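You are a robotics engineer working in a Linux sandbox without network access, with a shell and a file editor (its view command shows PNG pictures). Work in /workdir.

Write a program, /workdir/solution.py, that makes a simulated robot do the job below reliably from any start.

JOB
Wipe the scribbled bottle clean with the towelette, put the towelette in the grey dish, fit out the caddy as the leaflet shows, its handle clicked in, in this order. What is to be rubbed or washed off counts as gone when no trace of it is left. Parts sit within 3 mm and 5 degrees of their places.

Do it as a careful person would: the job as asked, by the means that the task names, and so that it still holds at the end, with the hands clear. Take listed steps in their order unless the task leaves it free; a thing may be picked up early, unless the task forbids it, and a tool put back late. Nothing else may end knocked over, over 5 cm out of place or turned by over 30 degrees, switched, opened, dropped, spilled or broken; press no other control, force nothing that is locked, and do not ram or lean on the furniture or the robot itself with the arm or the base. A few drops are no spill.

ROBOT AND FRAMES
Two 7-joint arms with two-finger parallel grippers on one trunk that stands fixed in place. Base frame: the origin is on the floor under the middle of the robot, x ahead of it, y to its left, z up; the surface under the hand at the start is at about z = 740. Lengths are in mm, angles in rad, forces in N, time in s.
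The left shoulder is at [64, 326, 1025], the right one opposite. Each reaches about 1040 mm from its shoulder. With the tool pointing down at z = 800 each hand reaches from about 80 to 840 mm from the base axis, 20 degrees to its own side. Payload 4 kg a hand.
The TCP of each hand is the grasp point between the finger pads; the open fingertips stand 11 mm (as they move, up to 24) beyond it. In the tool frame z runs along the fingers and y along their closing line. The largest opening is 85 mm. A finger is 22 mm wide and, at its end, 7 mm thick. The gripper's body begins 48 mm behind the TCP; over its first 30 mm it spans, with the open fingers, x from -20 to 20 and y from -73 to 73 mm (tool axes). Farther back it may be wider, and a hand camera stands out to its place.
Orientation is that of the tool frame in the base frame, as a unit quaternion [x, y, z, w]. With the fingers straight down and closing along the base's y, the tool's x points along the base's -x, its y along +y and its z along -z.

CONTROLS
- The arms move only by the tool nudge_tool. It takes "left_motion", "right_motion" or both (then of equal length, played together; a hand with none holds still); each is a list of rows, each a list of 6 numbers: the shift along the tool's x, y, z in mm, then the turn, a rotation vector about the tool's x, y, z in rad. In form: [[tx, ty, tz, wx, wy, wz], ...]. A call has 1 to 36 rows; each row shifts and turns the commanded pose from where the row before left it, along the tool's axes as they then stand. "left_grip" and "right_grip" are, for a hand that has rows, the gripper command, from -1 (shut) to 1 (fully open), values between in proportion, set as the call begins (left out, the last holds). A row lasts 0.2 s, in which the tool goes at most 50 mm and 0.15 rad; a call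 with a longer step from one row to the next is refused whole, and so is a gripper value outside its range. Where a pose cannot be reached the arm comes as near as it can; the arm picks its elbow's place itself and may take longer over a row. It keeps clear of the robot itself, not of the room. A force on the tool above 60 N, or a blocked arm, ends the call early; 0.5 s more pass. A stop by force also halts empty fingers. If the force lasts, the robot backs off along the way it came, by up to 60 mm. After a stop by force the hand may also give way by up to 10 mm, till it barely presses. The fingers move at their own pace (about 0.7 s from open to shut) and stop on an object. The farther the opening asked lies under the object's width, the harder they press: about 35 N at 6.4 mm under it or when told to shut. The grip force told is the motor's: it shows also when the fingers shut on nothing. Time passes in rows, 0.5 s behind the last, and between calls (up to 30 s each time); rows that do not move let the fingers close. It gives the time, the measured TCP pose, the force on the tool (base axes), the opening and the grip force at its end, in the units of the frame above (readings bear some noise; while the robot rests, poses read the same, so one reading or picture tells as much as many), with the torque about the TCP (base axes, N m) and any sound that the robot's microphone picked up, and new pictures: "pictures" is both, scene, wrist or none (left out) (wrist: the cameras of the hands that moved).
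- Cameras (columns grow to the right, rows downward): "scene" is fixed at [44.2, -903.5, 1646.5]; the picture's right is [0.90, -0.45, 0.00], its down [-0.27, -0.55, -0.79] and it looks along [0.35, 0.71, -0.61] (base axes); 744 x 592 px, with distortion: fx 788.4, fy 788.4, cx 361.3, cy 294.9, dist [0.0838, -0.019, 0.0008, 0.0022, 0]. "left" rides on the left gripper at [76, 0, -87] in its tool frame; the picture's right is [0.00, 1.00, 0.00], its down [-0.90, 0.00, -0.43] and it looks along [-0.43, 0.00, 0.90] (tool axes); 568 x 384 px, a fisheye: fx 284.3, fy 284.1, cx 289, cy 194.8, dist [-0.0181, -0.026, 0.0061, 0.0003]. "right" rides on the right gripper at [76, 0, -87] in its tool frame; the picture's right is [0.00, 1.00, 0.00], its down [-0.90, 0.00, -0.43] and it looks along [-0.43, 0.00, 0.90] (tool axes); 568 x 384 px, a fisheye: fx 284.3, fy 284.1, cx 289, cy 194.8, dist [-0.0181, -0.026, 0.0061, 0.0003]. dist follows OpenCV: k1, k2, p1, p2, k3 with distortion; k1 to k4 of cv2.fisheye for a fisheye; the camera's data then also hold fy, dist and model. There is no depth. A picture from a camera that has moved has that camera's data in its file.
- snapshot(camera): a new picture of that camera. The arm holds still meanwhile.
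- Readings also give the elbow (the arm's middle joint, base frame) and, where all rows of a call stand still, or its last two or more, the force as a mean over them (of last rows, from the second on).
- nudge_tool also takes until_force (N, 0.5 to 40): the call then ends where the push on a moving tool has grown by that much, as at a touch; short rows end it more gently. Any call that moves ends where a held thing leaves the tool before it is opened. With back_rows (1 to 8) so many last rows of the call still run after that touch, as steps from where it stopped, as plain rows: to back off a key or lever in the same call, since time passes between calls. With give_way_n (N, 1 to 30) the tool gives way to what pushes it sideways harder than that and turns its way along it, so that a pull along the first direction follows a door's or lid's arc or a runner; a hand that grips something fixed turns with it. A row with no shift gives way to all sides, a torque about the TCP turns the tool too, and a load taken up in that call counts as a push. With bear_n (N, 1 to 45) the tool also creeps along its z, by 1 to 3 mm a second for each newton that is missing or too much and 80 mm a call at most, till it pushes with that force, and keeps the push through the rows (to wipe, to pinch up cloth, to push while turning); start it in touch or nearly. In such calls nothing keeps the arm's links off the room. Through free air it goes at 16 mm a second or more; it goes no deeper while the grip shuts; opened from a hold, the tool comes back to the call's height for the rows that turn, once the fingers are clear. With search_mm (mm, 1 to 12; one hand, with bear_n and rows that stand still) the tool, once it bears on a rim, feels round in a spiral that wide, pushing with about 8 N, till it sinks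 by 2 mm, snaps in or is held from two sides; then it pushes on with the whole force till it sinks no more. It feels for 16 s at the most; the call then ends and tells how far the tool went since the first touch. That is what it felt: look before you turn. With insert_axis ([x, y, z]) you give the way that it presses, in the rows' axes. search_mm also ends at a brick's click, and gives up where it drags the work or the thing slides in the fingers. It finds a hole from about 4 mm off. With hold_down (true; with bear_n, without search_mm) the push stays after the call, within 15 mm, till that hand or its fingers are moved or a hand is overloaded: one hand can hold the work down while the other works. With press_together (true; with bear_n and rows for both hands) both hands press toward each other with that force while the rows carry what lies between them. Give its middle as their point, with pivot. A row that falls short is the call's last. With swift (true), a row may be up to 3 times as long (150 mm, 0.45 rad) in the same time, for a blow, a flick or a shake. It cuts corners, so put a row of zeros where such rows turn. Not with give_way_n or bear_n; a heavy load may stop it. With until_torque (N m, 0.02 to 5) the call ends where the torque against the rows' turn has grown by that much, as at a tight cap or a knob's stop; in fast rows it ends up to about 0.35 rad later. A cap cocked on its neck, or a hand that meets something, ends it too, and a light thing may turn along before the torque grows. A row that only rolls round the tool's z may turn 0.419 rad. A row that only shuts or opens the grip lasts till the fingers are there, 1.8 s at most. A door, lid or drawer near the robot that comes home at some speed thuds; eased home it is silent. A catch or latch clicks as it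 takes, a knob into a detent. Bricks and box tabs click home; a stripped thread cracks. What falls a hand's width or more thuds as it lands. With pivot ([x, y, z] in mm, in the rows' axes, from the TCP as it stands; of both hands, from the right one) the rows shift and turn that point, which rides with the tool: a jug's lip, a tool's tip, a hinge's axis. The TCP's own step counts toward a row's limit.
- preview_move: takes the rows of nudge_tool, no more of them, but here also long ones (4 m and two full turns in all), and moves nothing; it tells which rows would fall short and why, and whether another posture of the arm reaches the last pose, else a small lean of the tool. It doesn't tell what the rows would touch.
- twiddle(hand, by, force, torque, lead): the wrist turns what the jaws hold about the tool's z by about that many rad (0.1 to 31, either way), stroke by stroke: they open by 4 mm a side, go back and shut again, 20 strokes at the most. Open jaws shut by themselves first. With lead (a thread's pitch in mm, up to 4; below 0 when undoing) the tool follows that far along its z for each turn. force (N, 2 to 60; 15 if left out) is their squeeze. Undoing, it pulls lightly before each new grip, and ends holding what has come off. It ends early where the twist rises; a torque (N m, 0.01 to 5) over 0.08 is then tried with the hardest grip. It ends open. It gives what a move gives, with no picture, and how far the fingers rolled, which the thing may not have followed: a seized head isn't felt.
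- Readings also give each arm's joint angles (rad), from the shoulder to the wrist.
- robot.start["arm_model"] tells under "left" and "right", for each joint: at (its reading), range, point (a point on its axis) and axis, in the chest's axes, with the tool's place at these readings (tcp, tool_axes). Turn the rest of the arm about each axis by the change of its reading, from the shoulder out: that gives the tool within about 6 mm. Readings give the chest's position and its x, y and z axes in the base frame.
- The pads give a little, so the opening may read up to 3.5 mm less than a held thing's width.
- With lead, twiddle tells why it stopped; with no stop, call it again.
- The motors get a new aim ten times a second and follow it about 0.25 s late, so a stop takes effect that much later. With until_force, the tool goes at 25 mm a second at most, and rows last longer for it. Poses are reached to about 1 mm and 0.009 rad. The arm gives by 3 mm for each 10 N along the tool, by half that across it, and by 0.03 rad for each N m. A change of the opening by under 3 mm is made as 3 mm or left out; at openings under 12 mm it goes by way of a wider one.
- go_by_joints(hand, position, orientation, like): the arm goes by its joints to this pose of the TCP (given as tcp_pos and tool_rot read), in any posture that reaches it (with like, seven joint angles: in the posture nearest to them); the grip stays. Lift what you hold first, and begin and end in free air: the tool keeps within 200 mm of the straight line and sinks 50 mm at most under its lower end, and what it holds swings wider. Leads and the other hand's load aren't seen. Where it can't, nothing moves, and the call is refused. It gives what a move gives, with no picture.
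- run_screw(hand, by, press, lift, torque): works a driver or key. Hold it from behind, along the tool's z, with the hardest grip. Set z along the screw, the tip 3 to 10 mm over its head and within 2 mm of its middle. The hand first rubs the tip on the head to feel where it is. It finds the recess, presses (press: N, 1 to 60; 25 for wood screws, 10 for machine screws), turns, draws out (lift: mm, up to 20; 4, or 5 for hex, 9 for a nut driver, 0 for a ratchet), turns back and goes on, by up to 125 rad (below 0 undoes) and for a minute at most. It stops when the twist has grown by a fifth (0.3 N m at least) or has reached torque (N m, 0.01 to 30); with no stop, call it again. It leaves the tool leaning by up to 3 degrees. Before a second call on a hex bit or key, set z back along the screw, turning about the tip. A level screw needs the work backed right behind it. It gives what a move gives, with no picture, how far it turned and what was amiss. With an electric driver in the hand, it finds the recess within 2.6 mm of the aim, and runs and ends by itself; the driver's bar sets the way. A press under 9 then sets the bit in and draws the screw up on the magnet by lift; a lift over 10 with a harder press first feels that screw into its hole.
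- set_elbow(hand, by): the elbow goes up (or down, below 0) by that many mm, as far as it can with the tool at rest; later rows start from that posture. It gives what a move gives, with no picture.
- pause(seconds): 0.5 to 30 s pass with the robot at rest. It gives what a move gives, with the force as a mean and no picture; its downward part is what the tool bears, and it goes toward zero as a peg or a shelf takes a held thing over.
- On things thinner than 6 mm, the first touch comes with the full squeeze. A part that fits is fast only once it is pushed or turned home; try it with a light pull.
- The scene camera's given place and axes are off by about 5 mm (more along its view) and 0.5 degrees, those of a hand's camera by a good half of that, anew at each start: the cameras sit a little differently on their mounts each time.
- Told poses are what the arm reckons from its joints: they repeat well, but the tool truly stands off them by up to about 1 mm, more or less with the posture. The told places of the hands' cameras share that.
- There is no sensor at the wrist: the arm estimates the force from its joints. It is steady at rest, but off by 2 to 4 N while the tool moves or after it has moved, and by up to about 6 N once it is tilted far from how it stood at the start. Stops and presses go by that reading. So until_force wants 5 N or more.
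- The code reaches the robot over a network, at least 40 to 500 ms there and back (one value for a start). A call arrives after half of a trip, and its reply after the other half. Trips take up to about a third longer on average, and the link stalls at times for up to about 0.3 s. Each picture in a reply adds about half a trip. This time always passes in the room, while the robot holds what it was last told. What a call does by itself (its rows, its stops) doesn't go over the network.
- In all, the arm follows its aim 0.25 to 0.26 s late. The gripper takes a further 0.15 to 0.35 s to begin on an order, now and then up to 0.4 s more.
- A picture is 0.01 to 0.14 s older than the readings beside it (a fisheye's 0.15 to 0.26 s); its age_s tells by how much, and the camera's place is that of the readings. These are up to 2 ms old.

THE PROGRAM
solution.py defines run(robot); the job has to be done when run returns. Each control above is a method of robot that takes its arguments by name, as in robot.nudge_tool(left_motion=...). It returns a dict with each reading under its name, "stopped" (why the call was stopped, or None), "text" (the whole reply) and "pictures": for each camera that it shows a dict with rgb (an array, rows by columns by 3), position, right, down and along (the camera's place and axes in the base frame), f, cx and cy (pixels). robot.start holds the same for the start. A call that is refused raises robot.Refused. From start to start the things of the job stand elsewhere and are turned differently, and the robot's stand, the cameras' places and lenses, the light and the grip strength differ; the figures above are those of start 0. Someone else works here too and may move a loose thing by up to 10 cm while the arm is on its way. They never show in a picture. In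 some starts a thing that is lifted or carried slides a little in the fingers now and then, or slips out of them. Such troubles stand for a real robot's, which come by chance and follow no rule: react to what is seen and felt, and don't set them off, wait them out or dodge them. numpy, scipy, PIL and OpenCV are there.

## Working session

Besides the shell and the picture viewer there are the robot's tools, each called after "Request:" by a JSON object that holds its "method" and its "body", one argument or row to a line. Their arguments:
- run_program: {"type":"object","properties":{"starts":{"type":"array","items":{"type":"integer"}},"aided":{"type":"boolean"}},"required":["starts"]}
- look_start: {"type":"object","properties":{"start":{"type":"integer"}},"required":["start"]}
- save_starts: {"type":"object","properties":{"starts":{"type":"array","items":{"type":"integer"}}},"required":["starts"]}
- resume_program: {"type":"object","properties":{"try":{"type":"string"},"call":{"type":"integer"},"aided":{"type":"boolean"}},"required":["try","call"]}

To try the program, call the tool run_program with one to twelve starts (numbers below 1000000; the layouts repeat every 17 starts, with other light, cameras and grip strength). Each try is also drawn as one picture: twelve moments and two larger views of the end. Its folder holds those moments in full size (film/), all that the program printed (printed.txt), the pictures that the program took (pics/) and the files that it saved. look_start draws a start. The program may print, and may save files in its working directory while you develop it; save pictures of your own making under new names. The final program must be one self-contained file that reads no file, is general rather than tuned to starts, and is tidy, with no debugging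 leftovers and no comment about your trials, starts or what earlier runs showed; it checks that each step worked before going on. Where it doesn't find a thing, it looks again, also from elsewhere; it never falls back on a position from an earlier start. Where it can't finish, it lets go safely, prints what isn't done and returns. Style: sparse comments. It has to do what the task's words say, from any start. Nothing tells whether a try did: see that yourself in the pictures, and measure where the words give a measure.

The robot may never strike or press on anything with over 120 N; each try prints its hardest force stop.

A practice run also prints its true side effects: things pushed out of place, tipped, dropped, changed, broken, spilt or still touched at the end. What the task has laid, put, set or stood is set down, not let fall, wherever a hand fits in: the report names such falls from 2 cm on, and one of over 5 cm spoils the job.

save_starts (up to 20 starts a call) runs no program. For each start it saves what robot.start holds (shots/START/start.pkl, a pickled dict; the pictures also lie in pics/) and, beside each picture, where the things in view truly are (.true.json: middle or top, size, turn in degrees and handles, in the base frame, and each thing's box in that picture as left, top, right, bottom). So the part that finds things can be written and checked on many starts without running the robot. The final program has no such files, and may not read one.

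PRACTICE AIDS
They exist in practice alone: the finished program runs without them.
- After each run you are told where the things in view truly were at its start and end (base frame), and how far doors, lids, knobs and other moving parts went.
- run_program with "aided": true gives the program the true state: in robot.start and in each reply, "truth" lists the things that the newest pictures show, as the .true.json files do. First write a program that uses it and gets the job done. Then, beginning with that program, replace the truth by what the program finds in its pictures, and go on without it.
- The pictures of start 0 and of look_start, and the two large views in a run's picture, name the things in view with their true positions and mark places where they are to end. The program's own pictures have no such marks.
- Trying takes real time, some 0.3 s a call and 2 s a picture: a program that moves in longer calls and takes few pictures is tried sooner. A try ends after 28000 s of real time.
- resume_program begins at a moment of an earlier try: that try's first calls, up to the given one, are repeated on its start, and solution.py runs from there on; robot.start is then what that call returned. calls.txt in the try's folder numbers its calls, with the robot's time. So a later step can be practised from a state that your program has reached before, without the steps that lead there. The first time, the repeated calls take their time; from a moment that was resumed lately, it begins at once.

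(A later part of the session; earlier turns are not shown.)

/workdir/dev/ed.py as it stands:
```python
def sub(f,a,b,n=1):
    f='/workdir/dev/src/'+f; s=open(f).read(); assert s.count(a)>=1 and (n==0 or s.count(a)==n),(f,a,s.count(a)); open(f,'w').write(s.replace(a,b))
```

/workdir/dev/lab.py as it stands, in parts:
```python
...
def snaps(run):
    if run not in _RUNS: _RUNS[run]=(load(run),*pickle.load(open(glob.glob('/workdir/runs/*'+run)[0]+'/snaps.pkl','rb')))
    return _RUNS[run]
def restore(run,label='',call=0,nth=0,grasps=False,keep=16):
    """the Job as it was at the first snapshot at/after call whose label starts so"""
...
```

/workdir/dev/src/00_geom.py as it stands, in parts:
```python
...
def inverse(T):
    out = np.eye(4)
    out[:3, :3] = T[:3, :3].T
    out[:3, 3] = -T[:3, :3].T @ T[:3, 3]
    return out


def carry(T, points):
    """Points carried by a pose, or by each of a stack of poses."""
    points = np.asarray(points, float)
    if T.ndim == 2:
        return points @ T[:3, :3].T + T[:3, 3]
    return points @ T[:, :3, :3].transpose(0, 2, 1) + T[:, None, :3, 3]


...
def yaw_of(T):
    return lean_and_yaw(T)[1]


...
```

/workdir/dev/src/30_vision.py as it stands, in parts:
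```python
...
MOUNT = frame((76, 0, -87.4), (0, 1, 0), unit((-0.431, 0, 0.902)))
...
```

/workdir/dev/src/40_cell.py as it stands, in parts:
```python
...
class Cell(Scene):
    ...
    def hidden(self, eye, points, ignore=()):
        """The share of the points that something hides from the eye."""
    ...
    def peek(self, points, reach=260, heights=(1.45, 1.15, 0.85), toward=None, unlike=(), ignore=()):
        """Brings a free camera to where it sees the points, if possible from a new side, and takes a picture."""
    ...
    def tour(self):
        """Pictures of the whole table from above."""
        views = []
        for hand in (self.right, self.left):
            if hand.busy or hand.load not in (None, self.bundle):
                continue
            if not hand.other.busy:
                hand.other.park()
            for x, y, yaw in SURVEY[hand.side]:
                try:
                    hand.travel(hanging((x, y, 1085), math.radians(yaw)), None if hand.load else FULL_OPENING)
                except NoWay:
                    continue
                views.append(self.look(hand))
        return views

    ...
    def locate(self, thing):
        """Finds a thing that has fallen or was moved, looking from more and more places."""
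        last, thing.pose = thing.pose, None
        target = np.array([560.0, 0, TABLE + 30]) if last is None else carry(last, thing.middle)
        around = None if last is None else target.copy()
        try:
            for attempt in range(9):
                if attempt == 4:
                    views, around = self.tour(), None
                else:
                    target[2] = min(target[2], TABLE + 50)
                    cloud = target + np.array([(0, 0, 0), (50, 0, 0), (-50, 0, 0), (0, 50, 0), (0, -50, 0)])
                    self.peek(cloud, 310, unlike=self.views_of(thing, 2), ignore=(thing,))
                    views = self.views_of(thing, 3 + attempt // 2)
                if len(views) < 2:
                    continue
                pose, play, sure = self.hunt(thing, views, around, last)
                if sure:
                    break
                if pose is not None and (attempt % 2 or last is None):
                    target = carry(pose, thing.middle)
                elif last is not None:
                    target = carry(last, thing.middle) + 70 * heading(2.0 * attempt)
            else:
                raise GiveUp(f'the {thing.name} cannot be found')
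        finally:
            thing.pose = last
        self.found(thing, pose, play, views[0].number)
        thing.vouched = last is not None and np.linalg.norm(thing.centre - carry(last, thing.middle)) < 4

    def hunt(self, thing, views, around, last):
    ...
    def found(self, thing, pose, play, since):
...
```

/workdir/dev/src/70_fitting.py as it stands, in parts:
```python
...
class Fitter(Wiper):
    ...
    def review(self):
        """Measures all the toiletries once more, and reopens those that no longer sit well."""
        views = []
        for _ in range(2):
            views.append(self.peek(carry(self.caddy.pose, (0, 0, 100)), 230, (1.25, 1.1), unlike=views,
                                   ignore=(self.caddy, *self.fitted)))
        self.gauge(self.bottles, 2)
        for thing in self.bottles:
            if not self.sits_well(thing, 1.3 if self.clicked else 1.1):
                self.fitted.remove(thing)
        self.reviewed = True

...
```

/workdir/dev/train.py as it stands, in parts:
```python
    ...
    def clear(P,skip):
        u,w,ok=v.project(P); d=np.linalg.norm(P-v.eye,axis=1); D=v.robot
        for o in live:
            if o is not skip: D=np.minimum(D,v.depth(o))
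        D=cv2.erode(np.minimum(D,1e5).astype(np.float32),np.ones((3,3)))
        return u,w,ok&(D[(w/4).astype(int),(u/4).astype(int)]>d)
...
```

```bash
cd /workdir/dev; cat src/55_handling.py
```

```text
# ---------------------------------------------------------------- taking and putting

class Handler(Planner):
    """Takes things and sets them down, and gets the hands out of trouble."""

    def observe(self, hand):
        view = self.look(hand)
        for thing in self.things:
            if thing.doubted:
                raise Trouble(f'the {thing.name} is not where it was')
        return view

    def take(self, hand, thing, grasp):
        """Closes the fingers on a thing, which may be in the other hand, and lifts it if it is not."""
        giver, lift = self.holder(thing), self.lift_of(thing)
        back = shift(0, 0, -grasp.run_in)
        grasp.failures += 0.5
        for _ in range(3):
            hand.travel(thing.pose @ grasp.pose @ back, grasp.opening)
            self.observe(hand)
            if giver:
                self.check_grasp(giver)
            elif self.nearly_placed(thing):
                self.gauge([thing], len(self.views_of(thing, 3)))
                self.track(self.caddy, 1)
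            else:
                self.track(thing, 4)
            tool = thing.pose @ grasp.pose
            if gap(tool @ back, hand.aim)[0] < 5:
                break
        grasp.failures += 0.5
        way = run_in(tool, grasp.run_in)
        room = hand.room(way, grasp.opening, ignore=(thing,), apart=0.0 if giver else None).min()
        if room < -0.8 - thing.leeway or hand.slack(way).min() < 0:
            raise Trouble(f'the fingers do not get round the {thing.name}')
        if giver is None:
            hand.claim(way, grasp.opening, (thing,))
        hand.move(tool @ back)
        hand.settle(tool @ back, 1.0, 0.01, 2)
        blocked = hand.line(tool, speed=0.4, until_force=8) and gap(hand.at, tool)[0] > 5
        if not blocked:
            (self.close_gently if thing.soft else self.close_on)(hand, grasp)
        if blocked or abs(hand.opening - grasp.width + 1) > min(9 if thing.soft else 5.5, 0.4 * grasp.width):
            hand.grip(grasp.opening)
            hand.line(hand.aim @ back, speed=0.5)
            if giver is None:
                self.doubt(thing, self.count)
            else:
                giver.astray, giver.wary = giver.wary, True
            raise Trouble(f'the {thing.name} was not met as expected')
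        grasp.failures -= 1
        hand.load, hand.hold, hand.grasp = thing, grasp, grasp.pose
        hand.wary, thing.leeway = thing is self.tube, 0.0
        for group in (self.waiting, self.fitted):
            if thing in group:
                group.remove(thing)
        if giver:
            self.release(giver)
        thing.moved(hand.at @ inverse(hand.grasp), self.count, IN_HAND)
        if giver is None:
            hand.move(raised(hand.aim, lift), speed=0.4)
            thing.pose = hand.at @ inverse(hand.grasp)
        hand.insist()

    def close_on(self, hand, grasp):
        """Fingers that reach for something flat slide along what it lies on as they close."""
        tips = hand_balls(grasp.width)
        under = carry(hand.aim, tips[:, :3]) - np.outer(tips[:, 3] + 2.5, UP)
        if self.distance(under, np.zeros(len(under)), (*self.bottles, *self.slots), TABLE).min() < 0 and hand.aim[2, 2] < -0.8:
            hand.send([hand.aim] * 5, bear_n=5)
            hand.send([hand.aim] * 7, 0.0, bear_n=5)
        else:
            hand.grip(0.0)
        if hand.reading('finger_force') < 15:
            hand.send([hand.aim] * 3)
        hand.pinch = 0.45 * hand.opening

    @staticmethod
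    def close_gently(hand, grasp):
        """Closes step by step, only until the grip holds."""
        for width in 1.15 * grasp.width - np.arange(9, 22, 3.2):
            hand.grip(width)
            forces = [hand.reading('finger_force')]
            hand.send([hand.aim] * 3)
            hand.pinch = max(width, 0) + 1.2
            if min(*forces, hand.reading('finger_force')) > 11:
                break

    @staticmethod
    def release(hand):
        if hand.other.load is not hand.load:
            hand.claim(run_in(hand.aim, hand.hold.run_in), hand.hold.opening, (hand.load,))
        hand.load, hand.busy = None, False
        hand.grip(hand.hold.opening)
        if hand.opening < hand.hold.opening - 4:
            hand.send([hand.aim] * 3)
        hand.move(hand.aim @ shift(0, 0, -hand.hold.run_in), speed=0.6)

    def hover(self, hand, place, height, base=None):
        """Brings the load over a place, which may be given in the frame of a base, and returns that place."""
        thing = hand.load
        hand.hold.failures += 1
        pose = place if base is None else base.pose @ place
        for _ in range(3):
            hand.travel(raised(pose, height) @ hand.grasp)
            hand.insist()
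            self.observe(hand)
            if base:
                self.track(base, 1)
                pose = base.pose @ place
            self.check_grasp(hand, hand.wary)
            hand.wary = False
            distance, angle = gap(raised(pose, height), thing.pose)
            if distance < 5 and angle < 0.05:
                break
        tools = np.array([raised(pose, dz) @ hand.grasp for dz in (0, height / 2, height)])
        if hand.slack(tools).min() < -0.03 or hand.room(tools, hand.opening, apart=None).min() < -1:
            raise Trouble(f'the {thing.name} sits badly in the fingers')
        hand.hold.failures -= 1
        hand.claim(tools, hand.hold.opening, (thing,))
        hand.move(tools[-1], speed=0.5)
        return pose

    @staticmethod
    def lower(hand, pose, past, force=6):
        """Lowers the load till it touches, at most so far past a pose. Returns how high over it it then is."""
        hand.line(raised(pose, -past) @ hand.grasp, speed=0.3, until_force=force)
        hand.insist()
        return (hand.at @ inverse(hand.grasp))[2, 3] - pose[2, 3]

    def set_down(self, hand, pose):
        thing = hand.load
        self.failed_spots.append(pose[:2, 3])
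        self.hover(hand, pose, TABLE_LIFT + SLIDE)
        if self.lower(hand, pose, 15) > 12:
            hand.wary = True
            hand.move(raised(hand.aim, 20), speed=0.5)
            raise Trouble(f'something is in the way of the {thing.name}')
        self.failed_spots.pop()
        thing.moved(pose, self.count, STANDING)
        self.release(hand)
        self.observe(hand)
        self.track(thing)

    def pass_on(self, giver, pose, taken):
        thing = giver.load
        giver.travel(pose @ giver.grasp)
        giver.insist()
        giver.busy = True
        self.observe(giver)
        self.check_grasp(giver)
        if gap(thing.pose, pose)[1] > 0.1 and giver.slack((pose @ giver.grasp)[None])[0] > 0:
            giver.travel(pose @ giver.grasp)
            self.observe(giver)
        self.take(giver.other, thing, taken)

    def advance(self, thing, move):
        """Makes a planned move. Returns the hand if it now holds the thing fit for the goal."""
        kind, hand, grasp, pose, taken = move
        if hand.load is None:
            tangled = self.tangled(thing)
            self.take(hand, thing, grasp)
            if tangled:
                self.doubt(self.caddy, self.count)
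                return None
        if kind == 'rest':
            self.set_down(hand, pose)
        elif kind == 'pass':
            self.pass_on(hand, pose, taken)
        return hand if kind == 'goal' else None

    def tangled(self, thing):
        """Whether a thing leans on the caddy, so that moving it may shift the caddy too."""
        local = carry(inverse(self.caddy.pose) @ thing.pose, thing.balls[:, :3])
        return thing.play is LOOSE and self.caddy.distance(local).min() < 25

    def forget_load(self, hand):
        """The load has left the fingers and lies somewhere under them."""
        if hand.load is self.bundle:
            thing, self.towelette.pose = self.towelette, shift(*hand.at[:2, 3], TABLE)
        else:
            thing, hand.load.pose = hand.load, hand.at @ inverse(hand.grasp)
        hand.load = None
        self.doubt(thing, self.count)

    def withdraw(self, hand):
        """Gets a hand out from between things."""
        if np.linalg.norm(hand.force) > 22:
            hand.line(shift(25 * unit(hand.force)) @ hand.at, speed=0.6)
        doubted = [thing for thing in self.things if thing.doubted]
        low = hand.at[2, 3] < TABLE + 200
        if not low or hand.room(hand.at[None], hand.opening, hand.load, hand.grasp, doubted)[0] > 12 and hand.load:
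            return
        ways = [raised(hand.aim, 45)] if hand.load else [hand.aim @ shift(0, 0, -70), raised(hand.aim, 60)]
        for goal in ways:
            if hand.slack(goal[None])[0] > 0 and hand.room(goal[None], hand.opening, ignore=doubted, apart=0.0)[0] > 0:
                hand.line(goal, speed=0.5)
                return

    def recover(self):
        for hand in self.hands:
            hand.busy = False
            if hand.load is not None and not hand.holding():
                self.forget_load(hand)
        for hand in self.hands:
            self.withdraw(hand)
            hand.mind_wrist()
            hand.mind_elbow()
            if hand.load is not None and (hand.astray or hand.load is self.stuck):
                self.stuck = None
                self.unload(hand)
        thing, self.stuck = self.stuck, None
        if thing is not None:
            self.dislodge(thing)

    def dislodge(self, thing):
        """Gets a thing that the fingers cannot get round into the open; failing that, they may brush past."""
        thing.leeway = min(thing.leeway + 1.5, 6.0)
        drag = self.dragging(thing)
        if not drag or thing.leeway > 3:
            self.in_the_way = self.blocker(thing)
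        if drag and not self.in_the_way:
            hand, tool, pull = drag
            back, down = shift(0, 0, -50), (-tool[2, :3]).tolist()
            hand.travel(raised(tool, 8) @ back, 0.0)
            hand.claim(np.array([tool, shift(pull) @ tool]), 0.0, (thing,))
            if hand.line(raised(tool, 8), raised(tool, -10), speed=0.3, until_force=6):
                hand.send([hand.aim] * 3, bear_n=8, insert_axis=down)
                hand.line(shift(pull) @ hand.aim, speed=0.15, bear_n=8, insert_axis=down)
                thing.pose = shift((hand.at - tool)[:3, 3] * (1, 1, 0)) @ thing.pose
            clear = raised(hand.aim, 8 + max(tool[2, 3] - hand.aim[2, 3], 0))
            hand.line(clear, clear @ back, speed=0.5)
            if self.tangled(thing):
                self.doubt(self.caddy, self.count)
        self.doubt(thing, self.count)

    def clear_way(self):
        """Puts aside what keeps the fingers from another thing."""
        thing = self.in_the_way
        if thing is not None:
            aside = self.aside(self.source(thing), thing.rests[:1])
            if aside:
                _, i, j, berth = aside
                self.advance(thing, ('rest', self.hands[i], berth.grasps[j], berth.pose, None))
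            elif self.holder(thing):
                self.unload(self.holder(thing))
            self.in_the_way = None
            self.clear_doubts()

    def unload(self, hand):
        """Lowers whatever is in the fingers onto an open place till it touches, and lets go."""
        thing, pose = hand.load, hand.aim @ inverse(hand.grasp)
        drop = (carry(pose, thing.balls[:, :3])[:, 2] - thing.balls[:, 3]).min() - TABLE
        middle, spots = carry(pose, thing.middle), self.free_spots(thing)

        def descent(tool):
            """How far the arm is free to go down."""
            depths = np.arange(0, tool[2, 3] - TABLE, 5.0)
            poses = np.array([raised(tool, -depth) for depth in depths])
            free = (hand.room(poses, hand.opening, apart=None) > 0) & (hand.slack(poses) > -0.03)
            return depths[np.logical_and.accumulate(free)].max(initial=0)

        for yaw, (spot, _) in itertools.product((0, 0.5, -0.5, 1, -1, 1.6, -1.6), spots):
            goal = upright(*spot, 60 - drop, yaw) @ shift(*-middle[:2], 0) @ hand.aim
            if descent(goal) >= 55:
                with contextlib.suppress(NoWay):
                    hand.travel(goal)
                    break
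        low = raised(hand.aim, -descent(hand.aim) - 5)
        hand.claim(low[None], hand.hold.opening, (thing,))
        hand.line(low, speed=0.4, until_force=6)
        self.forget_load(hand)
        hand.astray = False
        self.release(hand)
```

```bash
cd /workdir/dev; python3 - <<'E'
from ed import sub
sub('70_fitting.py','''        views = []
        for _ in range(2):
            views.append(self.peek(carry(self.caddy.pose, (0, 0, 100)), 230, (1.25, 1.1), unlike=views,
                                   ignore=(self.caddy, *self.fitted)))
''','''        points = np.vstack([carry(thing.pose, np.outer((1.2, 1.9), thing.middle)) for thing in self.bottles])
        views = []
        for _ in range(2):
            views.append(self.peek(points, 230, (1.25, 1.1), unlike=views, ignore=self.order[:-1]))
''')
sub('40_cell.py','''        self.found(thing, pose, play, views[0].number)
        thing.vouched = last is not None and np.linalg.norm(thing.centre - carry(last, thing.middle)) < 4
''','''        unmoved = last is not None and np.linalg.norm(carry(pose, thing.middle) - carry(last, thing.middle)) < 4
        if unmoved and thing is self.oil and thing in self.fitted:
            pose, thing.front_known = last, True
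        self.found(thing, pose, play, views[0].number)
        thing.vouched = unmoved
''')
E
sed -n 125,140p src/20_things.py
cat > t/revview.py <<'E'
import sys; sys.path.insert(0,"/workdir/dev")
from lab import *
for run in sorted(os.path.basename(p) for p in glob.glob('/workdir/runs/024_*')):
    log,sn,shots=snaps(run)
    for n in [s[0] for s in sn if s[1].startswith('review')]:
        J=restore(run,'review',n,keep=1)
        out=[]
        class V: pass
        for h in J.hands:
            h.park=lambda:None
            def travel(T,o=None,h=h): h.aim=T
            h.travel=travel
        def look(h):
            v=V(); v.eye=(h.aim@MOUNT)[:3,3]; e=carry(inverse(J.caddy.pose),v.eye)
            pts=np.vstack([carry(t.pose, np.outer((1.2, 1.9), t.middle)) for t in J.bottles])
            out.append(f'{h.side[0]} {e.round()} hid {J.hidden(v.eye,pts,J.order[:-1]):.2f}'); return v
        J.look=look; J.gauge=lambda *a:None; J.tries=dict.fromkeys(J.order,0)
        J.review(); print(run,n,J.handle in J.fitted,out)
    _RUNS=globals().get('_RUNS'); import lab; lab._RUNS.clear()
E
python3 t/revview.py
```

```text
        return carry(self.pose, self.middle)

    @property
    def pivot(self):
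        """A level frame under the thing's middle."""
        low = carry(self.pose, self.edge_points)[:, 2].min()
        return upright(*self.centre[:2], low, yaw_of(self.pose))

    @property
    def freedom(self):
        """The play for refining the pose; an outline does not tell how a round bottle is turned."""
        return self.play * (1, 1, 1, 1, 1, 0.002 if self.round and tilt_of(self.pose) < 0.3 else 1)

    def moved(self, pose, since, play):
        self.pose, self.since, self.play = pose, since, play
        self.doubted = self.vouched = False
024_start148 417 False ['l [-47.  94. 303.] hid 0.00', 'l [103.   7. 303.] hid 0.00']
024_start148 446 False ['l [ 47.  55. 316.] hid 0.00', 'l [-100.   34.  303.] hid 0.00']
024_start148 476 True ['l [ 72.   5. 316.] hid 0.00', 'l [-105.   -6.  303.] hid 0.00']
024_start149 287 False ['l [-100.   31.  303.] hid 0.00', 'l [ 48. -93. 303.] hid 0.00']
024_start149 319 True ['l [ 71.   7. 317.] hid 0.00', 'l [   9. -104.  303.] hid 0.00']
024_start152 283 False ['r [-65. -32. 317.] hid 0.00', 'r [ -6. 104. 303.] hid 0.00']
024_start152 322 True ['l [ 72.   5. 316.] hid 0.00', 'l [-104.   -6.  303.] hid 0.00']
024_start152 376 True ['r [ 73.   4. 316.] hid 0.00', 'r [   7. -104.  303.] hid 0.08']
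024_start153 315 False ['l [ 71. -77. 303.] hid 0.00', 'l [-97. -36. 303.] hid 0.00']
024_start153 348 True ['l [-72.   3. 317.] hid 0.00', 'r [105.  -4. 303.] hid 0.00']
024_start154 288 False ['r [-28.  67. 317.] hid 0.00', 'r [-97. -40. 303.] hid 0.00']
024_start154 329 True ['l [ 72.  -1. 317.] hid 0.00', 'r [-105.   -0.  303.] hid 0.00']
024_start154 382 True ['r [104.  -2. 303.] hid 0.00', 'r [-104.   -0.  303.] hid 0.00']
024_start155 294 False ['r [ 91. -49. 304.] hid 0.00', 'r [-50. -92. 303.] hid 0.00']
024_start155 326 True ['l [-70. -21. 317.] hid 0.00', 'l [103.  -9. 304.] hid 0.00']
024_start156 322 False ['r [-51. -51. 317.] hid 0.00', 'r [-39.  97. 303.] hid 0.00']
024_start156 358 True ['l [ 73.   0. 317.] hid 0.00', 'r [-104.    1.  303.] hid 0.00']
024_start157 322 False ['l [-91.  50. 304.] hid 0.00', 'l [ 81.  65. 303.] hid 0.00']
024_start157 361 True ['l [ 70.  20. 317.] hid 0.00', 'r [ -11. -104.  303.] hid 0.08']
024_start158 266 False ['r [ 49. -53. 317.] hid 0.00', 'l [-98. -36. 303.] hid 0.00']
024_start158 301 True ['l [-72.   3. 317.] hid 0.00', 'r [104.  -4. 303.] hid 0.00']
024_start159 329 False ['l [-53.  90. 303.] hid 0.00', 'l [104.  15. 303.] hid 0.00']
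024_start159 364 True ['l [ 71. -18. 316.] hid 0.00', 'r [-103.  -15.  304.] hid 0.00']
024_start160 326 False ['l [-12. 104. 303.] hid 0.00', 'l [101. -28. 303.] hid 0.00']
024_start160 360 True ['l [ 73.   9. 316.] hid 0.00', 'l [ -27. -100.  303.] hid 0.08']
024_start161 320 False ['l [-67.  80. 303.] hid 0.00', 'l [100.  32. 303.] hid 0.00']
024_start161 355 True ['l [ 73.  -6. 316.] hid 0.00', 'l [-104.    9.  303.] hid 0.00']
024_start161 422 True ['l [-71.   6. 317.] hid 0.00', 'l [105.  -9. 303.] hid 0.00']
```

```bash
cd /workdir/dev; python3 - <<'E'
from ed import sub
sub('70_fitting.py','''        """Measures all the toiletries once more, and reopens those that no longer sit well."""
''','''        """Measures all the toiletries once more, and reopens those that no longer sit well.

        From the long sides the handle would hide a row, so with it the caddy is seen from its ends.
        """
''')
sub('70_fitting.py','''        for _ in range(2):
            views.append(self.peek(points, 230, (1.25, 1.1), unlike=views, ignore=self.order[:-1]))
''','''        for end in (0, math.pi):
            side = yaw_of(self.caddy.pose) + end if self.handle in self.fitted else None
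            views.append(self.peek(points, 230, (1.25, 1.1), side, views, self.order[:-1]))
''')
E
python3 t/revview.py | grep True; grep -n "no way\|Trying" ../runs/024_start148/out.txt | cut -c1-150; grep -n "Trying" ../runs/024_start156/out.txt
```

```text
024_start148 476 True ['l [ 72.   1. 316.] hid 0.00', 'r [-105.    0.  303.] hid 0.00']
024_start149 319 True ['l [ 72.   0. 317.] hid 0.00', 'l [-105.    0.  303.] hid 0.00']
024_start152 322 True ['l [ 73.   0. 316.] hid 0.00', 'l [-104.    0.  303.] hid 0.00']
024_start152 376 True ['r [ 73.   0. 316.] hid 0.00', 'r [-104.    0.  303.] hid 0.00']
024_start153 348 True ['r [105.   0. 303.] hid 0.00', 'l [-103.    0.  303.] hid 0.00']
024_start154 329 True ['l [ 72.  -1. 317.] hid 0.00', 'r [-105.   -1.  303.] hid 0.00']
024_start154 382 True ['r [104.  -1. 303.] hid 0.00', 'r [-104.   -1.  303.] hid 0.00']
024_start155 326 True ['l [ 72.   1. 317.] hid 0.00', 'l [-105.    1.  303.] hid 0.00']
024_start156 358 True ['l [ 73.   0. 317.] hid 0.00', 'r [-104.    0.  303.] hid 0.00']
024_start157 361 True ['r [ 73.  -0. 317.] hid 0.00', 'l [-104.   -0.  304.] hid 0.00']
024_start158 301 True ['r [105.   0. 303.] hid 0.00', 'l [-104.    0.  304.] hid 0.00']
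024_start159 364 True ['l [ 73.   0. 316.] hid 0.00', 'r [-104.    0.  304.] hid 0.00']
024_start160 360 True ['l [ 74.   0. 316.] hid 0.00', 'r [-103.    0.  303.] hid 0.00']
024_start161 355 True ['l [ 73.   0. 316.] hid 0.00', 'l [-104.    0.  303.] hid 0.00']
024_start161 422 True ['l [105.  -0. 303.] hid 0.00', 'l [-103.   -0.  303.] hid 0.00']
120:Trying again: the right hand was stopped: stopped in row 10 (right hand): the held thing left the tool; the commanded pose is now the measured one
151:[257] plan hand cream RAISED there is no way to move the hand cream
152:Trying again: there is no way to move the hand cream
63:Trying again: the first short divider did not go in
129:Trying again: the left hand was stopped: stopped in row 10 (left hand): the held thing left the tool; the commanded pose is now the measured one
```

```bash
cd /workdir/dev; sed -n 112,235p ../runs/024_start148/out.txt | cut -c1-190; echo; sed -n 52,78p ../runs/024_start156/out.txt | cut -c1-190
```

```text
 [208] track caddy -> [618 92 774] y86 t0 ERR [-0.9 -1.2 -1 ] 0.4 t0
 [208] track hair oil -> [655 89 807] y-94 t0 ERR [-1.1 -0.3 -1.4] -0.6 t0 misfit 1.8 0.0
[204] inspect hair oil -> True
[208] plan bath foam -> (goal right <seat c0.2 w30> [649 14 743] None)
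[208] take right bath foam <seat c0.2 w30>
 [210] track bath foam -> [401 -267 803] y128 t0 ERR [-1 -0.6 -0.1] 1.6 t0
 [212] close_on right <seat c0.2 w30> -> 30.4 31.0 [-0.6 0.8 3 ]
[214] seat right
Trying again: the right hand was stopped: stopped in row 10 (right hand): the held thing left the tool; the commanded pose is now the measured one
[216] recover 
 [216] doubt bath foam ->
[216] locate bath foam
 [218] doubt hand cream ->
 [220] hunt bath foam -> [615 -117 756] True
= -> [585 -173 756] y152 t90 ERR [0.3 -0.7 -0.1] 0.7 t90
[220] locate hand cream
 [222] hunt hand cream -> [778 -279 761] False
 [224] hunt hand cream -> [776 -279 762] True
= -> [788 -337 752] y4 t100 ERR [2.3 -0.6 -0.7] -7.0 t99 LOOSE
[224] plan bath foam -> (rest right <carry c1.7 w56> [500 -120 740] None)
[224] take right bath foam <carry c1.7 w56>
 [226] track bath foam -> [585 -173 756] y152 t90 ERR [-0.4 -1.4 -0.1] 0.6 t90
 [228] close_on right <carry c1.7 w56> -> 53.8 31.0 [0.3 -1.1 1.4]
[230] set_down right
 [232] check_grasp right -> [501 -119 847] y-135 t0 ERR [0.9 0.8 1.4] 2.9 t1 slid [0 0 0] [0 0 0]
 [233] lower right -> 1.14
 [237] track bath foam -> [503 -121 803] y-141 t0 ERR [2 -1.2 0.1] -2.7 t0
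[237] plan bath foam -> (goal right <seat c0.2 w30> [649 14 743] None)
[237] take right bath foam <seat c0.2 w30>
 [239] track bath foam -> [501 -120 803] y-139 t0 ERR [0.3 -0.4 0.3] -0.8 t0
 [242] close_on right <seat c0.2 w30> -> 30.4 30.7 [0.7 1.4 1.9]
[244] seat right
 [246] track caddy -> [620 92 774] y86 t0 ERR [0.9 -1.4 -0.9] 0.1 t0
 [246] check_grasp right -> [648 15 917] y-93 t0 ERR [0.2 -0.7 -0.1] -1.3 t1 slid [0 0 0] [0 0 0]
 [249] lower right -> 1.11
 [253] track caddy -> [620 92 774] y86 t0 ERR [0.6 -1.4 -0.8] 0.2 t0
 [257] track caddy -> [619 92 774] y86 t0 ERR [0.5 -0.8 -0.6] 0.3 t0
 [257] track bath foam -> [650 13 806] y-92 t0 ERR [0.1 -1.1 -0.8] 1.0 t0 misfit 1.0 1.7
[253] inspect bath foam -> True
[257] plan hand cream RAISED there is no way to move the hand cream
Trying again: there is no way to move the hand cream
[257] recover 
 [258] dislodge hand cream
  [263] doubt hand cream ->
[263] locate hand cream
 [265] doubt talc ->
 [267] hunt hand cream -> [672 -180 761] True
= -> [681 -239 753] y11 t98 ERR [-0.3 -0.3 -0.3] 3.6 t99 LOOSE
[267] locate talc
 [269] hunt talc -> [603 -322 762] True
= -> [559 -286 762] y51 t90 ERR [-0.1 -0.2 -0.1] -0.1 t90
[269] plan hand cream -> (rest right <carry c1.4 w40> [500 -120 740] None)
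[269] take right hand cream <carry c1.4 w40>
 [271] track hand cream -> [681 -240 752] y9 t97 ERR [-0.2 -0.9 -1.3] 1.8 t99
 [273] close_gently right <carry c1.4 w40> -> 35.1 13.1 [1.2 -0.2 1.4]
[280] set_down right
  [282] side_view right
 [282] check_grasp right -> [501 -119 848] y53 t1 ERR [1 -0.2 2.7] 0.5 t1 slid [-2.9 -1 -1.6] [-4.7 0.3 -5.8]
 [287] check_grasp right -> [500 -119 845] y45 t0 ERR [1.2 0.1 3.5] 1.3 t1 slid [-2.9 -1 -1.6] [-4.7 0.3 -5.8]
 [288] lower right -> 2.83
 [292] track hand cream -> [501 -121 800] y44 t0 ERR [1.8 -2.6 -0 ] -0.2 t0
[292] plan hand cream -> (goal left <seat c0.0 w14> [589 170 743] None)
[292] take left hand cream <seat c0.0 w14>
 [295] track hand cream -> [500 -119 800] y44 t0 ERR [0.6 -1.2 0.1] 0.4 t0
 [297] close_gently left <seat c0.0 w14> -> 12.1 15.8 [-0.1 0.2 2.4]
[300] seat left
 [303] track caddy -> [618 90 774] y86 t0 ERR [-1.5 -2.8 -0.5] 0.1 t0
  [303] side_view left
 [303] check_grasp left -> [589 170 921] y-94 t0 ERR [-1.4 -2.1 6.4] 0.1 t3 slid [-0.2 0.1 -6.3] [0 0 0]
 [308] track caddy -> [617 90 774] y86 t0 ERR [-1.9 -2.8 -0.5] -0.2 t0
 [308] check_grasp left -> [587 169 915] y-94 t0 ERR [-1.3 -2.3 6.2] 0.1 t3 slid [-0.2 0.1 -6.3] [0 0 0]
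 [313] lower left -> 6.95
 [317] track caddy -> [617 90 774] y86 t0 ERR [-1.6 -2.9 -0.6] 0.0 t0
 [321] track caddy -> [617 91 774] y86 t0 ERR [-1.7 -1.5 -0.6] 0.3 t0
 [321] track hand cream -> [587 174 803] y-93 t0 ERR [-0.9 1.6 -0.7] 1.6 t0 misfit 3.6 0.4
[317] inspect hand cream -> True
[321] plan deodorant -> (goal right <seat c0.2 w30> [582 94 743] None)
[321] take right deodorant <seat c0.2 w30>
 [323] track deodorant -> [476 -325 796] y-162 t0 ERR [-1.4 -0.8 -0.3] 0.3 t0
 [325] close_on right <seat c0.2 w30> -> 30.0 30.6 [0 1.4 2.4]
[327] seat right
 [330] track caddy -> [620 91 774] y86 t0 ERR [0.6 -2.1 -0.5] 0.1 t0
 [330] check_grasp right -> [582 94 910] y86 t0 ERR [0.5 0.7 -0.5] 1.1 t1 slid [0 0 0] [0 0 0]
 [335] lower right -> -0.37
 [339] track caddy -> [620 93 774] y86 t0 ERR [0.7 0.2 -0.6] 0.2 t0
 [344] track caddy -> [619 93 775] y86 t0 ERR [-0.4 0 -0.4] 0.3 t0
 [344] track deodorant -> [582 92 800] y87 t0 ERR [-0.6 -0.5 -0.4] 2.1 t0 misfit 3.0 0.8
[339] inspect deodorant -> False
[344] plan deodorant -> (goal left <seat c0.0 w30> [583 94 744] None)
[344] take left deodorant <seat c0.0 w30>
 [346] track caddy -> [619 93 775] y86 t0 ERR [-0.1 -0 -0.3] 0.3 t0
 [346] track deodorant -> [583 93 800] y87 t0 ERR [-0.3 -0.4 -0.5] 1.6 t0 misfit 2.9 0.3
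 [346] track caddy -> [619 93 775] y86 t0 ERR [0.1 -0.1 -0.4] 0.3 t0
 [348] close_on left <seat c0.0 w30> -> 30.0 30.6 [0.5 1.4 2.1]
[350] seat left
 [354] lower left -> 0.62
 [358] track caddy -> [619 93 775] y86 t0 ERR [0.4 -0.1 -0.5] 0.3 t0
 [362] track caddy -> [619 93 775] y86 t0 ERR [0.3 0.3 -0.4] 0.3 t0
 [362] track deodorant -> [584 95 799] y86 t0 ERR [0.3 0.6 -0.8] -0.4 t0 misfit 1.1 0.8
[358] inspect deodorant -> True
[362] plan talc -> (rest right <carry c0.8 w44> [500 -120 740] None)
[362] take right talc <carry c0.8 w44>
 [365] track talc -> [560 -286 762] y51 t90 ERR [1 -0.3 0 ] -0.2 t90
 [367] close_on right <carry c0.8 w44> -> 43.3 30.0 [-0.4 0.1 3 ]
[369] set_down right
 [371] check_grasp right -> [501 -120 842] y0 t0 ERR [1 -1.2 -0.2] 81.1 t0 slid [0 0 0] [0 0 0]
 [372] lower right -> -0.35
 [376] track talc -> [501 -119 797] y-0 t0 ERR [0.8 -0.5 -0 ] 81.0 t0
[376] plan talc -> (goal left <seat c0.0 w44> [579 19 744] None)
[376] take left talc <seat c0.0 w44>
 [379] track talc -> [499 -118 797] y-0 t0 ERR [-1.1 1.3 -0.1] 81.0 t0
 [382] close_on left <seat c0.0 w44> -> 43.7 30.4 [-0.2 0.7 0.2]
[384] seat left
 [386] track caddy -> [620 92 775] y86 t0 ERR [0.5 -0.8 -0.4] 0.2 t0
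 [386] check_grasp left -> [579 20 913] y-94 t0 ERR [1.2 0.6 0.9] 80.4 t0 slid [0 0 0] [0 0 0]
 [391] lower left -> 1.54
 [395] track caddy -> [620 92 775] y86 t0 ERR [0.7 -0.8 -0.4] 0.1 t0
 [399] track caddy -> [620 92 774] y86 t0 ERR [1.1 -1.1 -0.6] 0.3 t0
 [399] track talc -> [580 16 800] y-94 t0 ERR [1.1 -0.6 -0.8] 81.3 t0 misfit 1.7 0.0
[395] inspect talc -> False
[399] plan talc -> (goal left <seat c0.0 w44> [580 19 743] None)
[399] take left talc <seat c0.0 w44>
 [401] track caddy -> [620 92 774] y86 t0 ERR [0.9 -1.2 -0.8] 0.2 t0
 [401] track talc -> [580 16 800] y-94 t0 ERR [1 -0.6 -1.1] 81.2 t0 misfit 1.6 0.0

 [94] lower left -> 0.21
 [98] track caddy -> [579 86 775] y90 t0 ERR [-0.6 -1 0.3] 0.4 t0
[98] plan first short divider -> (goal left <seat c0.0 w39> [580 48 744] None)
[98] take left first short divider <seat c0.0 w39>
 [100] track first short divider -> [638 422 783] y-101 t1 ERR [0.1 -0.1 -0.1] 0.2 t0
 [102] close_on left <seat c0.0 w39> -> 38.4 44.1 [1.1 -0.3 1.1]
[104] seat left
 [107] track caddy -> [580 88 775] y90 t0 ERR [0 1.4 0.5] 0.4 t0
 [107] check_grasp left -> [579 48 871] y0 t1 ERR [0.2 -0.1 -0.2] 0.2 t1 slid [-0.2 0.1 3.5] [-0.2 -1.2 -0.4]
 [112] lower left -> 61.74
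 [114] doubt caddy ->
Trying again: the first short divider did not go in
[114] recover 
[114] locate caddy
 [119] hunt caddy -> [580 87 740] True
= -> [580 87 775] y90 t0 ERR [0.5 -0.3 0.2] 0.5 t0
[119] plan first short divider -> (goal left <seat c0.0 w39> [580 49 744] None)
[119] seat left
 [122] track caddy -> [580 87 775] y90 t0 ERR [0.8 0 0.4] 0.4 t0
 [122] check_grasp left -> [580 49 868] y0 t0 ERR [-0.1 -0.4 -0.1] 0.3 t0 slid [-0.3 0.1 10 ] [-0.3 -1 -0.3]
 [124] track caddy -> [580 87 775] y90 t0 ERR [0.9 -0.3 0.4] 0.4 t0
 [124] check_grasp left -> [581 49 874] y0 t0 ERR [0.7 -0.5 -0.3] 0.3 t0 slid [-0.3 0.2 10.1] [-0.2 -1.1 -0.3]
 [129] lower left -> -0.09
 [133] track caddy -> [580 87 776] y90 t0 ERR [0.1 -0.1 0.5] 0.3 t0
[133] plan second short divider -> (goal left <seat c0.0 w39> [580 125 744] None)
[133] take left second short divider <seat c0.0 w39>
 [135] track second short divider -> [599 429 783] y-101 t0 ERR [-0.2 -0.7 -0.1] 0.3 t0
```

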